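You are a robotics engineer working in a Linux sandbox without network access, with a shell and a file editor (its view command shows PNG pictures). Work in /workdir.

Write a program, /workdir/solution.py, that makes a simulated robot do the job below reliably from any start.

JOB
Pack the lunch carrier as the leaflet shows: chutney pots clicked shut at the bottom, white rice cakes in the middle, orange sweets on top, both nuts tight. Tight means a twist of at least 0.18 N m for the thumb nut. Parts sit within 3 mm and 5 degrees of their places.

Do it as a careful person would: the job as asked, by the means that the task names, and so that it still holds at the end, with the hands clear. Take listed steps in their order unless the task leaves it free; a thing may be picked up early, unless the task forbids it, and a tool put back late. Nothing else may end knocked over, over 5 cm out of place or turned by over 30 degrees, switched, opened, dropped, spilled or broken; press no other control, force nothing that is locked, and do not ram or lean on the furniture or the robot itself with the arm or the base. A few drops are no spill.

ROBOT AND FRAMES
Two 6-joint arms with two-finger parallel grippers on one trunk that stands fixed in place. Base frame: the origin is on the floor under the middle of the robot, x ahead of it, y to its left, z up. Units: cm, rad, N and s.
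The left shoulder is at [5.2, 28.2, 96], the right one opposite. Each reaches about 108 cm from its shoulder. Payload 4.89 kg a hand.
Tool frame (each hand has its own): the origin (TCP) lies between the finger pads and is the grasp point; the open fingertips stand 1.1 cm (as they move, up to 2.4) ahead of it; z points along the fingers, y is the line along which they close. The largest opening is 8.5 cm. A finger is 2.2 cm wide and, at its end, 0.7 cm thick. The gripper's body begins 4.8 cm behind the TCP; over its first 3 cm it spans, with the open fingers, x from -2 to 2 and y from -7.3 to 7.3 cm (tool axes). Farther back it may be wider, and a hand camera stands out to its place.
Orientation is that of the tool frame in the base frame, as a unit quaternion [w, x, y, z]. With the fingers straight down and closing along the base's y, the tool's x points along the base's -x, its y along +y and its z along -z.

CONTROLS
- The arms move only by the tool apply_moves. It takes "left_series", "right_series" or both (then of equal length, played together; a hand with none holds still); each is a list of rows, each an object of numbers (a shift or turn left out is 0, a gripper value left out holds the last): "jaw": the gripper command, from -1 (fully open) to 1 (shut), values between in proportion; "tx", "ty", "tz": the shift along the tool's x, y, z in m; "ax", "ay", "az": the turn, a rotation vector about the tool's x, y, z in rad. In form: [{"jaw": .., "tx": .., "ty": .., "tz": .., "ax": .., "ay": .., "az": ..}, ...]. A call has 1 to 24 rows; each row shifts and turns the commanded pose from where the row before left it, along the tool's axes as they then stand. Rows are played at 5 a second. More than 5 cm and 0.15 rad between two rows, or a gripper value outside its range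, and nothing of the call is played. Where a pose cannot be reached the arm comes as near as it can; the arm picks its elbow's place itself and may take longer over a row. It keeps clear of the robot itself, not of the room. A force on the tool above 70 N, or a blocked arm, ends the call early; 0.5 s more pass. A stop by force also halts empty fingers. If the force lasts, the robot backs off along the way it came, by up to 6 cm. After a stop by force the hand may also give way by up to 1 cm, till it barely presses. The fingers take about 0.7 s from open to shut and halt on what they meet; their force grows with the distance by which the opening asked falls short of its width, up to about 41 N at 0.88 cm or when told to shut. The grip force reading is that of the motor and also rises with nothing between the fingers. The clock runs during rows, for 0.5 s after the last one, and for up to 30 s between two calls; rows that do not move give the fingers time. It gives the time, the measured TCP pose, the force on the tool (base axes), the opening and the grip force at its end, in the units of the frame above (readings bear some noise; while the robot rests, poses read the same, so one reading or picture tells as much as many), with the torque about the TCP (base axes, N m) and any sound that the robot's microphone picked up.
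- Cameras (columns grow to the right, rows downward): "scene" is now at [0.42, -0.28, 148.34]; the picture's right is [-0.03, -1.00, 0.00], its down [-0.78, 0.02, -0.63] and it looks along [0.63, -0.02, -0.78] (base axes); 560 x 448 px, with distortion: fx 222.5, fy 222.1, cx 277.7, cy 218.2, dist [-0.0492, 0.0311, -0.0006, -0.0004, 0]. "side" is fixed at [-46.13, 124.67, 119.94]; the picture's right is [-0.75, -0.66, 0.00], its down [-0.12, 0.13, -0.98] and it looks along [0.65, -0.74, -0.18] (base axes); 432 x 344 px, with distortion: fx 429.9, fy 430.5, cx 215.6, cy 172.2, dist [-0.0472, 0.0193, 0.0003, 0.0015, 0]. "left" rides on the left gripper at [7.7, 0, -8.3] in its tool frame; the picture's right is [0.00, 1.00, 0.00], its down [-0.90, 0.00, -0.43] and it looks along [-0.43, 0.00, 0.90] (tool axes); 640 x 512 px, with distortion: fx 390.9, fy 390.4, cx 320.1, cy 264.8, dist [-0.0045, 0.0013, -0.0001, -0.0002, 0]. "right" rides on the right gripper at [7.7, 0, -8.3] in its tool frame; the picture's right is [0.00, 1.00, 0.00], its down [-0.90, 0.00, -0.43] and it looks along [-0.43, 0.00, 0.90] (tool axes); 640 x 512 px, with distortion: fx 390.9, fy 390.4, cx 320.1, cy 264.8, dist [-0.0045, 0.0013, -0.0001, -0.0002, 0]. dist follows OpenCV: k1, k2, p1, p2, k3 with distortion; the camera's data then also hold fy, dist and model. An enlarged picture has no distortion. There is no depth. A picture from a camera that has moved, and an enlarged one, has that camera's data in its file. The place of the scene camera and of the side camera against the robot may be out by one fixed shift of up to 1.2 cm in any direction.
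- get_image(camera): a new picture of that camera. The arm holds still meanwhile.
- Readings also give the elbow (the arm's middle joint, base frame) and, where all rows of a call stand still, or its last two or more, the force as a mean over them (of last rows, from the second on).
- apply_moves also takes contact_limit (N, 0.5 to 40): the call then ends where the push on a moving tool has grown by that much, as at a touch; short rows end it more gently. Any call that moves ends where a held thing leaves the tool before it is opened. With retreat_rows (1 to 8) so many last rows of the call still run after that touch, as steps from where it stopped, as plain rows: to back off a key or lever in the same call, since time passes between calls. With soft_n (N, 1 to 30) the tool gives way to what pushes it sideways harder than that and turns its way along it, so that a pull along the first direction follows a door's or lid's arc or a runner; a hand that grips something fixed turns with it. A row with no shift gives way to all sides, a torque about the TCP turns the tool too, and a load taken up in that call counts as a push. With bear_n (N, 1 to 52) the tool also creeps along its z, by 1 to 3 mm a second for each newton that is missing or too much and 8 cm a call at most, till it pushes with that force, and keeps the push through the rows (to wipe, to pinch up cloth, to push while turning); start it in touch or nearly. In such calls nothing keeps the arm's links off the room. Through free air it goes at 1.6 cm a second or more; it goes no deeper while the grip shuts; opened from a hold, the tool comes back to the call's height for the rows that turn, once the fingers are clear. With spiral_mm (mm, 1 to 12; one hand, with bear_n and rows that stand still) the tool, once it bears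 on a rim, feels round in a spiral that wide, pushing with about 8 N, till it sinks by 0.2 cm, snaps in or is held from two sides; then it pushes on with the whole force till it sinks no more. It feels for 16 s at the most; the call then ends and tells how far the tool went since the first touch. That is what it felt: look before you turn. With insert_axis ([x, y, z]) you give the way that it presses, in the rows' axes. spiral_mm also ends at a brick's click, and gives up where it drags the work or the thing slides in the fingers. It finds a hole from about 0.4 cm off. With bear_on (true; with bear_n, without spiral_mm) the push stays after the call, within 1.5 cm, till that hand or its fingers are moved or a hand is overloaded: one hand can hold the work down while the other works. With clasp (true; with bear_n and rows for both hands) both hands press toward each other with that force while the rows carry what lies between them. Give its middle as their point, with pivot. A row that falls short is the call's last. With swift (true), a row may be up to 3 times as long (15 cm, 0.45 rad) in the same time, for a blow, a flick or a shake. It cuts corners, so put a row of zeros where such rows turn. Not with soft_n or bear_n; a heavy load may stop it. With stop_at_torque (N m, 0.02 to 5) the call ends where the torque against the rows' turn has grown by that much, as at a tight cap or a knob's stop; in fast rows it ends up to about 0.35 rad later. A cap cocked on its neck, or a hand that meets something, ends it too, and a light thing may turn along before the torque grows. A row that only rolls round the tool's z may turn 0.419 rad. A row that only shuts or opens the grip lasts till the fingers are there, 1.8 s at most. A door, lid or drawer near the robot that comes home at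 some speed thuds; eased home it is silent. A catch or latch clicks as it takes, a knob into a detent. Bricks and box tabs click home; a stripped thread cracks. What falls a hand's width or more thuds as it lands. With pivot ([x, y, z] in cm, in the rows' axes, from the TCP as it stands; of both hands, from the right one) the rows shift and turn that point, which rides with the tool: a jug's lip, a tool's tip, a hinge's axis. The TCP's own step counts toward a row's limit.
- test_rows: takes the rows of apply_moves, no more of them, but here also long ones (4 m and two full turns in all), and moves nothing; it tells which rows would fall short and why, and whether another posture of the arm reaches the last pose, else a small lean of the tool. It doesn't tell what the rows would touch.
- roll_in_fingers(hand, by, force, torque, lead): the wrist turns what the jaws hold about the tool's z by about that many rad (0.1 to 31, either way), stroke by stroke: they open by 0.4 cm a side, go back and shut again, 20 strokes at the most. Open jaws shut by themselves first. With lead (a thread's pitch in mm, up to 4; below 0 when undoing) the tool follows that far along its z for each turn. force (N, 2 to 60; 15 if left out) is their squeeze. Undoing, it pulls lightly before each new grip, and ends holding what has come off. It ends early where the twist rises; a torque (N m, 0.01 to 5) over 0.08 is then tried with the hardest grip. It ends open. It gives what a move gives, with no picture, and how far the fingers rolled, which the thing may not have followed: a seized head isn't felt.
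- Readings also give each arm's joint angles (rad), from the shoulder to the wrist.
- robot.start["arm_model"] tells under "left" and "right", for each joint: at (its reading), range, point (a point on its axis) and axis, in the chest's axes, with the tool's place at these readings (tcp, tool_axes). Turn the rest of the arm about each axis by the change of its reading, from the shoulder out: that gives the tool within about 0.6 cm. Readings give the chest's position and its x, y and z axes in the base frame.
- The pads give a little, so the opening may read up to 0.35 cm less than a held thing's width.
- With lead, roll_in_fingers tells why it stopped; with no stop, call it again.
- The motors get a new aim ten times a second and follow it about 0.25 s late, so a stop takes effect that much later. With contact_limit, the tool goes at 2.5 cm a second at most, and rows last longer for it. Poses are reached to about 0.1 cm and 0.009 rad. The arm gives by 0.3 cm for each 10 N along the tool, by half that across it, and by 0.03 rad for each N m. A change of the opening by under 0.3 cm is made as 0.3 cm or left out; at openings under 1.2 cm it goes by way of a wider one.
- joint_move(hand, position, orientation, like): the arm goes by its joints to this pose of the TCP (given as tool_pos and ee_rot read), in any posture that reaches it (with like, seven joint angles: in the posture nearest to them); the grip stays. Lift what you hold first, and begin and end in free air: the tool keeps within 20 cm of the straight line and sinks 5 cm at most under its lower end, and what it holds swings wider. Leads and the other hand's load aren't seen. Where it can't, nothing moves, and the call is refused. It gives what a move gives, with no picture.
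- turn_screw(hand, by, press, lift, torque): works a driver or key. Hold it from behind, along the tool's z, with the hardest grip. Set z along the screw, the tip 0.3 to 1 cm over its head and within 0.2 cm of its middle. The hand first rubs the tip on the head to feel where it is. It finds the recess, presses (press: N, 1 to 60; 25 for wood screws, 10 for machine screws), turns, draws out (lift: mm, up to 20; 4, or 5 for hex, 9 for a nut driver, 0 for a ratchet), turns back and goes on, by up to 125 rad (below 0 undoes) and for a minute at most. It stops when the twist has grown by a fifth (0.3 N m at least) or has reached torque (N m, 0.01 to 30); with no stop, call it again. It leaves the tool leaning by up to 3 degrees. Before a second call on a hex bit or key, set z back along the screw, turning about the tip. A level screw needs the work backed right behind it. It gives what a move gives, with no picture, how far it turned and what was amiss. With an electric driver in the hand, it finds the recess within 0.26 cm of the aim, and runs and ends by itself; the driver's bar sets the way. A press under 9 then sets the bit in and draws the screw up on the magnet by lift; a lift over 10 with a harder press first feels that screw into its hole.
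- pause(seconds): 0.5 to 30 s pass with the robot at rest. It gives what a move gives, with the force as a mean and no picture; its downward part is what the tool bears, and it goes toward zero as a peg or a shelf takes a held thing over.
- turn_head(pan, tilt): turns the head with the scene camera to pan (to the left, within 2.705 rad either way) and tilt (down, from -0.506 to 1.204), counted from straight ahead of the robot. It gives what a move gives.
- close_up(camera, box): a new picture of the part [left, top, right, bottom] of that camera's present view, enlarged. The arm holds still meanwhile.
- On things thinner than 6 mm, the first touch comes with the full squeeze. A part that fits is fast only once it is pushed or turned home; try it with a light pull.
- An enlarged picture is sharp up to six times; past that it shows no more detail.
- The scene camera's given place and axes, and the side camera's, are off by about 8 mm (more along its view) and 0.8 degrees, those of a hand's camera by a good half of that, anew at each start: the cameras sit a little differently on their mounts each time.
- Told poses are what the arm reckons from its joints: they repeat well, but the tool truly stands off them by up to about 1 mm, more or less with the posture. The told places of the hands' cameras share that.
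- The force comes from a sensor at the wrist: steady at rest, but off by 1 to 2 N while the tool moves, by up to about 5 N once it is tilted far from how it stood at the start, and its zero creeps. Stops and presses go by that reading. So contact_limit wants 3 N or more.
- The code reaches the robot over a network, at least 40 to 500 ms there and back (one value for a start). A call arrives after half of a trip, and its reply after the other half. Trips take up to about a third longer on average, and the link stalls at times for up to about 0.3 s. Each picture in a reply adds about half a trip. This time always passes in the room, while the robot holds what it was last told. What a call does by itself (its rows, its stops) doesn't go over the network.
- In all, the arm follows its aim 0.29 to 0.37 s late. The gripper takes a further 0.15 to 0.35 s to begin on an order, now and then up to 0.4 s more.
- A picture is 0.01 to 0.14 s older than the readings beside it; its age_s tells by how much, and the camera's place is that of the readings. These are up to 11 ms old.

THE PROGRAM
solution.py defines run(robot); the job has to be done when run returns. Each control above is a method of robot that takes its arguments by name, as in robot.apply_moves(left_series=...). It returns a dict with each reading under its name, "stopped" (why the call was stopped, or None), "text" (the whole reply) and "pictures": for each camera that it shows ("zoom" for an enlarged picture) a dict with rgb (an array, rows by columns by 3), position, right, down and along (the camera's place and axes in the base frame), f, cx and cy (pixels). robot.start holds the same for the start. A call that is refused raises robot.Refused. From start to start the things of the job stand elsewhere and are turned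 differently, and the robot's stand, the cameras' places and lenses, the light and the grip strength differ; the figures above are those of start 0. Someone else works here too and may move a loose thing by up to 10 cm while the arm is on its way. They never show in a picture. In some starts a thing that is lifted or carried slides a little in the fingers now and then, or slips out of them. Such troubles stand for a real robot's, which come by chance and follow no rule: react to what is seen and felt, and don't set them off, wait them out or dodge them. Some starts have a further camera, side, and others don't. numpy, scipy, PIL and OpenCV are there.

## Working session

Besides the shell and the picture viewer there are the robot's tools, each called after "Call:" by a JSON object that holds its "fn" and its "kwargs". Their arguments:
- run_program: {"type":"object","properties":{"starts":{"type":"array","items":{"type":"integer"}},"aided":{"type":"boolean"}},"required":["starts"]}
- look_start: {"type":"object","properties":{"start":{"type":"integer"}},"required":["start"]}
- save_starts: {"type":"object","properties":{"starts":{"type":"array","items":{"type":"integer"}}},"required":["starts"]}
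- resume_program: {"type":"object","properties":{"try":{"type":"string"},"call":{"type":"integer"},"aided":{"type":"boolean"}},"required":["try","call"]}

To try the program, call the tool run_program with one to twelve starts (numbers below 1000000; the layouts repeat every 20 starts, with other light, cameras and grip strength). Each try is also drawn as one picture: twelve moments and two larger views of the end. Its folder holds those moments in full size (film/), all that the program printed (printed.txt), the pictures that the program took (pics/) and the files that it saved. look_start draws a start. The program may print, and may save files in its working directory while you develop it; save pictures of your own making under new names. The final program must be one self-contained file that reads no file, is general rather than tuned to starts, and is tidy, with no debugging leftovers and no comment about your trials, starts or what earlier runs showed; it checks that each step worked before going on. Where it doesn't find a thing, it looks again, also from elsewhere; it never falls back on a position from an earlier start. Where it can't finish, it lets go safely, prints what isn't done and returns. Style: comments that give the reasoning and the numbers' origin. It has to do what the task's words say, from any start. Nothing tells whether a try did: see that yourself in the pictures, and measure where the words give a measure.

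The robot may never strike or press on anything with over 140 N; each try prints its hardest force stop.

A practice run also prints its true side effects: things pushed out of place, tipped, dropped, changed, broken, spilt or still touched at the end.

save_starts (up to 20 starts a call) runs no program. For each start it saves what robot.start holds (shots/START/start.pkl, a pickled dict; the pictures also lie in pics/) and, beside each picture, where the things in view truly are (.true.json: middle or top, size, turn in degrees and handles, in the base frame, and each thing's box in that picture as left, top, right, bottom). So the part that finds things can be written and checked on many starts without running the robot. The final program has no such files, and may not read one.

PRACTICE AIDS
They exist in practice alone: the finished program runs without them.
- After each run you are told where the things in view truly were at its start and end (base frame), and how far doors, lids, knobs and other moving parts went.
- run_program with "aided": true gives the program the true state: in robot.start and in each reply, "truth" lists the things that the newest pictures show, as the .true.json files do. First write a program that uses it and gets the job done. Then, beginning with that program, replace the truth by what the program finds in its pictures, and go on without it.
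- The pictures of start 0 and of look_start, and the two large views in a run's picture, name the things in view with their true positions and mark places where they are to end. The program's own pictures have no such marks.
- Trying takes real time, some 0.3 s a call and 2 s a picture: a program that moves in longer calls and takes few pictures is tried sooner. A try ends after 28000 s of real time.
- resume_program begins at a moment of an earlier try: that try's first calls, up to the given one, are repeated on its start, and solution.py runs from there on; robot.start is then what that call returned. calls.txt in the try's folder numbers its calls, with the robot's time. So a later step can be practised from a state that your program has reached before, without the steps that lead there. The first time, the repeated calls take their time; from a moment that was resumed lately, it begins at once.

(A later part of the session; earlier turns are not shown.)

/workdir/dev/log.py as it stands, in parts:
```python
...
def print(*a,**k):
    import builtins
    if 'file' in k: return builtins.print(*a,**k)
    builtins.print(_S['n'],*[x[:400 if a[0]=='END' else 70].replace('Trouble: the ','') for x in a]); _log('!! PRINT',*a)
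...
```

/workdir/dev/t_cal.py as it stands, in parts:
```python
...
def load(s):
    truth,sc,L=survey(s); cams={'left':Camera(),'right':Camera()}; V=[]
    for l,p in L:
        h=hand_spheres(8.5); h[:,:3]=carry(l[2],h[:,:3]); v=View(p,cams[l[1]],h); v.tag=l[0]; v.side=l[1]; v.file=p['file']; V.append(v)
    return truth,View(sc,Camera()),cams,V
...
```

```bash
cd /workdir && diff runs/071_start152/solution.py solution.py; sed -n 726,733p solution.py; sed -n 845,940p solution.py; sed -n 1616,1660p solution.py; sed -n 1796,1872p solution.py; sed -n 150,182p runs/074_start163/calls.txt; for r in 069 070 071; do cat runs/${r}_start*/printed.txt | grep -i "missed" | sort | uniq -c; done
```

```text
760a761,763
>         # The robot refuses to bring a wrist within about 21 cm of the other arm's shoulder.
>         other_shoulder = (self.base[0], np.sign(self.base[1]) * WRIST_OFFSET - self.base[1])
>         free &= np.linalg.norm(wrist[:, :2] - other_shoulder, axis=1) > 21
    def force(self):
        return np.array(self.read("ft_force"))

    @property
    def holding(self):
        """Empty fingers read up to 0.2 N, unless they are shut on each other."""
        return self.read("gripper_force") > 0.5 and abs(self.width - self.grip.width) < self.grip.spread

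    def jaws(self, width, gently=False):
        """The fingers halt where a light thing gives way before them; then the order is repeated.
        At full speed they overshoot into a soft cake, so gently they end on their smallest steps,
        and are given time until their motor is down to what the cake can bear."""
        for _ in range(6):
            steps = [width + more for more in (0.9, 0.6, 0.3) if gently and width + more < self.width - 0.3]
            if self.play([{"jaw": float(1 - 2 * opening / OPEN)} for opening in (*steps, width)]):
                self.aim = self.pose
            elif not gently or self.read("gripper_force") < 7:
                return

    def look(self, scale=1.0):
        fingers = hand_spheres(self.width)
        fingers[:, :3] = carry(self.pose, fingers[:, :3])
        return View(self.robot.get_image(camera=self.side)["pictures"][self.side], self.camera, fingers, scale)


# ---------------------------------------------------------------- grasps and clear paths

class Grip:
    """Openings of the jaws: wide on the way down, asked to hold, the part's width (give or take spread),
    and loose to let go inside the carrier. tip is the fingertips' height above the part's underside."""

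    head_on = False

    def __init__(self, wide, asked, width, loose, tip, y=0.0, yaws=(0.0, np.pi), spread=0.25):
        self.wide, self.asked, self.width, self.spread, self.loose = wide, asked, width, spread, loose
        self.tip, self.y, self.yaws = tip, y, yaws

    def tool(self, yaw, lean):
        """The tool's pose in the part's frame. A leaning finger (2.2 wide) dips one corner, so
        it is raised by that much and grips nearer to that corner."""
        aside = np.clip(2 * lean, -0.6, 0.6)
        height = self.tip + (1.1 - abs(aside)) * np.sin(abs(lean))
        return hand_pose((0, self.y, height), yaw, lean) @ pose((-aside, 0, -fingertip(self.width)))


class Pinch(Grip):
    """A grip for a fallen part: across the y of any of the places, which are poses in the
    part's frame, with the hand coming from any side. tip is how far the fingers reach past the place.
    They come down from above, or head_on, along their own length."""

    def __init__(self, wide, asked, width, places, tip=0.4, head_on=False, **options):
        super().__init__(wide, asked, width, wide, tip, **options)
        self.places, self.head_on = np.array(places), head_on

    def tools(self):
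        turns = [pose(turn=(0, lean, 0)) @ pose((aside, 0, self.tip - fingertip(self.width)))
                 for lean in ROUND for aside in (-0.6, 0, 0.6)]
        return (self.places[:, None] @ np.array(turns)).reshape(-1, 4, 4)


def all_round(*heights, y=0.0):
    return [level((0, 0, z), yaw) @ pose((0, y, 0)) for z in heights for yaw in ROUND]


def either_way(*points, yaw=0.0):
    return [level(point, yaw + turn) for point in points for turn in (0, np.pi)]


def end_to_end(height, radius):
    return [T @ pose(turn=(roll, 0, 0)) for T in all_round(height, y=radius)[::6] for roll in (np.pi / 2, -np.pi / 2)]


ROUND = np.radians(np.arange(0, 360, 10))
GRIPS = {
    TIN: Grip(2.5, 0.0, 0.43, 1.6, 2.1, y=6.05),        # by the wall, half way between the eyelets
    LID: Grip(3.5, 0.0, 1.55, 3.0, 1.25, yaws=ROUND),   # by the knob
    HANDLE: Grip(3.0, 0.0, 1.3, 2.6, 3.3),              # by the bar
    POT: Grip(5.4, 3.7, 4.0, 4.7, 1.0, yaws=[0]),
    CAP: Grip(5.8, 4.3, 4.6, 5.3, 0.3, yaws=[0]),
    NUT: Grip(4.0, 2.0, 2.6, 3.4, 0.9, yaws=[0]),
    # Food dents from 7 N on: these openings press it with about 2 N.
    CAKE: Grip(6.0, 4.3, 4.35, 5.4, 0.55, yaws=[0]),
    SWEET: Grip(5.2, 4.03, 4.15, 4.8, 0.7, yaws=[0]),
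}
WALL = [T @ turn for T in all_round(2.7, y=6.05) for turn in either_way((0, 0, 0))]
PINCHES = {
    # A tin that stands like a wheel is reached into through its mouth.
    TIN: [Pinch(2.2, 0.0, 0.43, WALL), Pinch(2.4, 0.0, 0.43, WALL, head_on=True),
          Pinch(3.4, 0.0, 2.0, either_way(*[(x, 0, 3.6) for x in RODS]))],                  # by an eyelet
    LID: [Pinch(3.0, 0.0, 1.55, all_round(1.7, 2.0)), Pinch(3.4, 0.0, 2.0, either_way(*[(x, 0, 0.6) for x in RODS]))],
    # End to end, the fingers stop at 7.4 on the handle's posts, or at 8.2 on the ends of its bar.
    HANDLE: [*[Pinch(OPEN, 0.0, 7.8, either_way((0, 0, 3.0), yaw=np.pi / 2), tip, spread=0.6) for tip in (0.3, 0.8)],
             Pinch(2.6, 0.0, 1.3, [pose((0, 0, 4.45), (roll, 0, 0)) for roll in ROUND])],
    POT: [Pinch(4.8, 3.7, 4.0, all_round(0.9, 1.8))],
    # What has rolled against something is taken end to end, off its axis.
    CAP: [Pinch(5.4, 4.3, 4.6, all_round(0.45, 0.75)), Pinch(2.2, 0.0, 1.2, end_to_end(0.6, 1.3), head_on=True)],
    NUT: [Pinch(3.6, 2.0, 2.6, all_round(1.0, 1.4)), Pinch(2.7, 1.3, 1.9, end_to_end(0.95, 0.6))],
    # So light a grip holds only where the food is widest.
    CAKE: [Pinch(5.5, 4.3, 4.35, all_round(1.35), tip) for tip in (0.5, 0.9)],
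    SWEET: [Pinch(5.0, 4.03, 4.15, all_round(1.2), tip) for tip in (0.4, 0.7)],
}


def alike(kind, T):
    def survey(self, yaw):
        """Looks at everything afresh, and closely at what has come to lie somewhere new or seems gone."""
        stood = [part for part in self.loose if tilt(part.T) < 0.02]
        views = [view for arm in self.arms for view in self.overview(arm, yaw)]
        self.take_stock(views)
        for part in self.loose:
            if not among(part, stood):
                self.examine(part)
        seen = self.inspect()
        for part in stood:      # from afar, a nut in the leaflet's shadow is easily missed
            if seen and part.kind in self.missing and not among(part, self.parts):
                self.parts.append(part)
                self.examine(part)
        for kind in self.missing:       # with the carrier unseen, the hands go low only for what may be hiding it
            if kind in GRIPS and (seen or kind.period):
                self.seek(kind, views)
        if not seen and not any(apart(part.T, self.placed[0].T) < ROD_X for part in self.loose):
            raise Trouble("the carrier is not in sight")

    def pick(self, arm, part, grip, grasp):
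        """Picks up anything but a nut that is run down, which would take the carrier along."""
        if among(part, [Part(NUT, self.seat(step)) for step in self.fastened if STEPS[step][0] is NUT], 1.5):
            raise Trouble("that thumb nut is screwed on")
        super().pick(arm, part, grip, grasp)

    def fetch(self, kind, seat):
        """Picks up a loose part of this kind in a grasp that suits the seat: one that lies in or on
        something if there is one, else the handiest. Where that is hard, the part is set down on
        a free spot first, and taken anew."""
        for last_chance in (False, True):
            parts = [part for part in self.loose if part.kind is kind]
            if not parts:
                raise Trouble(f"no {kind.name} in sight")
            parts = [part for part in parts if part.T[2, 3] > self.stand(kind, part.T)[2, 3] + 0.25] or parts
            plans = [(*plan_transfer(self.arms, part, alike(kind, seat), self.obstacles, LEANS[:5]), part) for part in parts]
            cost, arm, start, grasp, goal, part = min(plans, key=first)
            if cost < 4 or last_chance or apart(part.T, seat) < 1 or not self.set_aside(part, cost - 1):
                break
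        if np.isinf(cost):
            self.rescue(part)
            raise Trouble(f"the {kind.name} had to be freed first")
        part.T = start
        self.pick(arm, part, GRIPS[kind], grasp)
        return arm, goal

    def advance(self):
        """Does the next thing that the job needs."""
        fallen = [part for part in self.loose if tilt(part.T) > 0.02]
        unfastened = [step for step, part in self.placed.items() if part.kind in (CAP, NUT) and step not in self.fastened]
        if fallen:
            self.rescue(max(fallen, key=lambda part: part.middle[2]))
            if not self.examine(self.parts[-1]):
                raise Trouble("what was set down has rolled away")
            self.inspect()
        elif any(apart(part.T, self.placed[0].T) > 1 and self.set_aside(part, np.inf) for part in self.covers):
            self.inspect()      # its fall may have shaken the food
        elif unfastened:
            part = self.placed[unfastened[0]]
            if part.kind is CAP:
                self.press_shut(part)
            else:
                bar = carry(self.placed[self.tier].T, (0, 0, 5.1))
                with self.both_hands(part, bar + (bar - part.middle) * (0.2, 0.2, 0)) as arm:
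                    self.run_down(arm, unfastened[0])
            self.fastened.add(unfastened[0])
            if not self.inspect():
                raise Trouble("the carrier is not where it was")
        elif self.next_step:
            if any(self.accept(self.next_step, part) for part in self.loose):   # it has fallen into place
                return
            for arm in self.arms:
                arm.heard = ""
            if STEPS[self.next_step][0] is TIN:
                self.clear_ground()
            self.put(self.next_step)
        else:
            # A finger on the handle falsifies the feel of a nut that bears on it, so it goes on the other nut.
            nut = self.placed[self.to_tighten[0]]
            other = max(self.all(NUT), key=lambda part: apart(part.T, nut.T))
            with self.both_hands(nut, carry(other.T, (0, 0, NUT.height))) as arm:
                self.tighten(arm)
            del self.to_tighten[0]

    def undone(self):
        return ([f"placing a {kind.name} (step {step})" for step, (kind, _, _) in STEPS.items() if step not in self.placed]
                + [f"fastening a {kind.name} (step {step})" for step, (kind, _, _) in STEPS.items()
                   if kind in (CAP, NUT) and step not in self.fastened]
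                + [f"tightening a thumb nut (step {step})" for step in self.to_tighten])

    def pack(self):
        """After any trouble the hand is emptied and the table looked over, each time from other sides."""
        disturbed, fewest, tries = False, len(self.undone()), 0
        while self.undone() and tries < 20:
            try:
                if disturbed and self.busy:
                    self.empty_hand(self.busy)
                if disturbed or not self.placed:
                    (self.survey if self.placed else self.prepare)(0.8 * wrap(tries, 3))
                disturbed = False
                self.advance()
            except (Trouble, self.robot.Refused) as trouble:
                print(f"Trouble: {trouble}.")
                disturbed = True
            left = len(self.undone())
            fewest, tries = min(fewest, left), 0 if left < fewest else tries + 1

    def stand_back(self):
        for arm in (self.busy, self.other(self.busy)) if self.busy else ():
            try:
                if arm.held:
                    self.empty_hand(arm)
                self.park(arm)
            except (Trouble, self.robot.Refused) as trouble:
                print(f"The {arm.side} hand could not be drawn back: {trouble}.")


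def run(robot):
    packer = Packer(robot)
    packer.pack()
    packer.stand_back()
    undone = packer.undone() + ["seating the tins, as a nut came tight too early"] * (packer.gap > 0.3)
    print(f"Not done: {', '.join(undone)}." if undone else "The carrier is packed.")
150 296.8 s apply_moves
151 298.4 s apply_moves
152 300.9 s apply_moves
153 302.4 s apply_moves
154 304.4 s apply_moves
155 307.1 s apply_moves
156 308.7 s apply_moves
157 308.9 s get_image
158 311.4 s apply_moves
159 315.7 s apply_moves
160 317.3 s apply_moves
161 321.7 s apply_moves
162 323.1 s apply_moves
163 325.4 s apply_moves
164 327.4 s apply_moves
165 327.6 s get_image
166 329.8 s apply_moves
167 334.3 s apply_moves
168 334.5 s get_image
169 335.9 s apply_moves
170 337.1 s apply_moves
171 340.4 s apply_moves
172 341.8 s apply_moves
173 343.3 s apply_moves
174 344.7 s apply_moves
175 346.2 s apply_moves
176 347.6 s apply_moves
177 349.1 s apply_moves
178 350.5 s apply_moves
179 352.2 s apply_moves
180 353.6 s apply_moves
181 355.1 s apply_moves
182 356.1 s apply_moves
      1 Trouble: the fingers missed the rice cake.
```

```bash
cd /workdir && python3 - <<'E'
import cv2,numpy as np
L=[(163,['194_right','198_right','251_right','256_right','260_right']),(166,['195_right','198_right','251_right','256_right','260_right']),(167,['184_right','188_right','243_right','248_right','253_right']),(174,['274_left','279_right','327_left','327_left','327_left'])]
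rows=[]
for s,N in L:
    r=[]
    for n in N:
        im=cv2.resize(cv2.imread(f'runs/074_start{s}/pics/{n}.png'),(320,256),interpolation=cv2.INTER_AREA); cv2.putText(im,f'{s} {n}',(2,12),0,.45,(0,255,255)); r.append(im)
    rows.append(np.hstack(r))
cv2.imwrite('tmp/missed.png',np.vstack(rows))
E
```

```text
(no output)
```

View /workdir/tmp/missed.png

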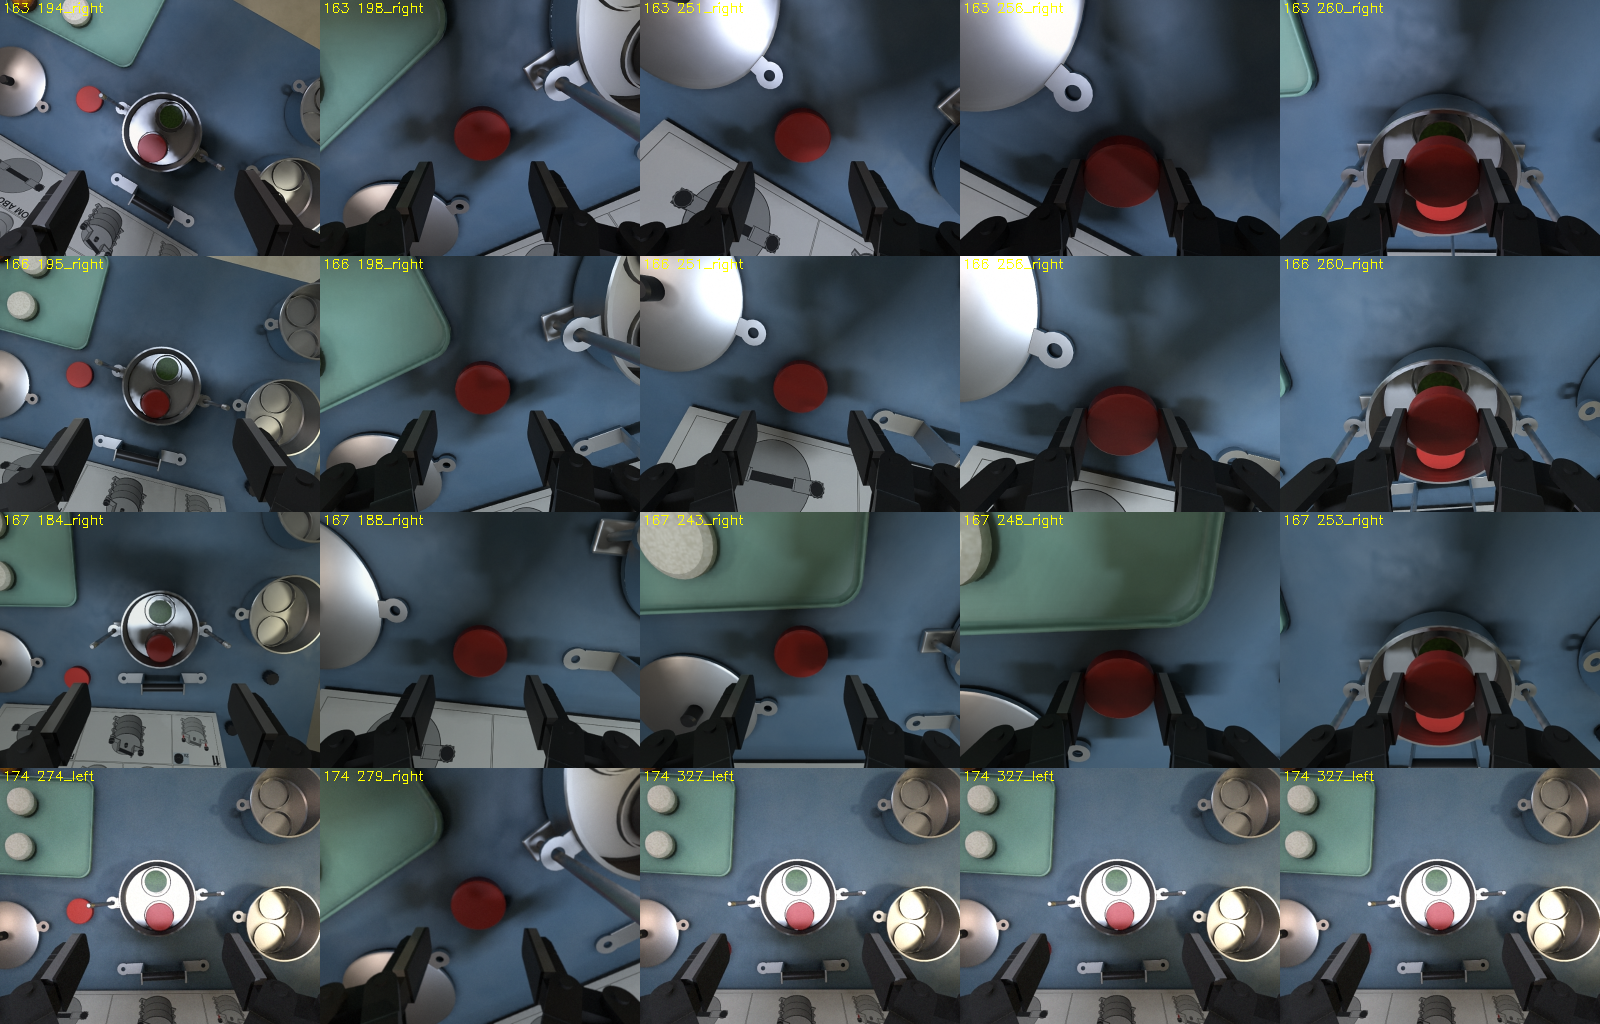

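```bash
cd /workdir && python3 - <<'E'
import cv2,json,numpy as np
L={163:('198_right','251_right'),166:('198_right','251_right'),167:('188_right','243_right'),174:('279_right',None)}
import glob
def at(s,n):
    c=json.load(open(f'runs/074_start{s}/pics/{n}.json')); H=cv2.cvtColor(cv2.blur(cv2.imread(f'runs/074_start{s}/pics/{n}.png'),(5,5)),cv2.COLOR_BGR2HSV)
    m=(((H[...,0]<8)|(H[...,0]>170))&(H[...,1]>110)&(H[...,2]>35)).astype(np.uint8)
    k,_,st,ce=cv2.connectedComponentsWithStats(m); u,v=ce[1+st[1:,4].argmax()]
    d=np.array([(u-c['cx'])/c['f'],(v-c['cy'])/c['f'],1])@np.array([c['right'],c['down'],c['along']]); P=np.array(c['position'])
    return (P+d*(75.8-P[2])/d[2])[:2]
for s,(a,b) in L.items():
    if b is None: b=min((p.split('/')[-1][:-4] for p in glob.glob(f'runs/074_start{s}/pics/*.png') if int(p.split('/')[-1].split('_')[0])>327),key=lambda n:int(n.split('_')[0]))
    A,B=at(s,a),at(s,b); print(s,a,b,A.round(1),B.round(1),np.linalg.norm(A-B).round(1))
E
for r in 069 070 071 074; do echo "run $r"; cat runs/${r}_start*/printed.txt | grep -E "not where|missed|on the way" | sort | uniq -c; done; echo all; grep -l "missed the pot lid" runs/*/printed.txt; python3 -m py_compile solution.py && cmp solution.py dev/final_074.py && echo final-ok
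```

```text
163 198_right 251_right [ 77.  -13.3] [84.1 -9.4] 8.1
166 198_right 251_right [ 74.5 -13.3] [83.3 -8.6] 10.0
167 188_right 243_right [88.9 -8.3] [ 84.7 -17.3] 9.9
174 279_right 331_left [75.   0.5] [80.4  5.9] 7.6
run 069
      1 Trouble: the chutney pot is not where it was.
      1 Trouble: the rice cake is not where it was.
      2 Trouble: the sweet is not where it was.
      3 Trouble: the tin is not where it was.
run 070
      6 Trouble: the carrier is not where it was.
      1 Trouble: the carrier lid is not where it was.
      1 Trouble: the rice cake is not where it was.
      1 Trouble: the sweet is not where it was.
run 071
      1 Trouble: the chutney pot is not where it was.
      1 Trouble: the fingers missed the rice cake.
      2 Trouble: the tin is not where it was.
run 074
      1 Trouble: the chutney pot is not where it was.
      4 Trouble: the fingers missed the pot lid.
      1 Trouble: the handle is not where it was.
      1 Trouble: the pot lid is not where it was.
all
runs/060_start102/printed.txt
runs/060_start95/printed.txt
runs/074_start163/printed.txt
runs/074_start166/printed.txt
runs/074_start167/printed.txt
runs/074_start174/printed.txt
final-ok
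```

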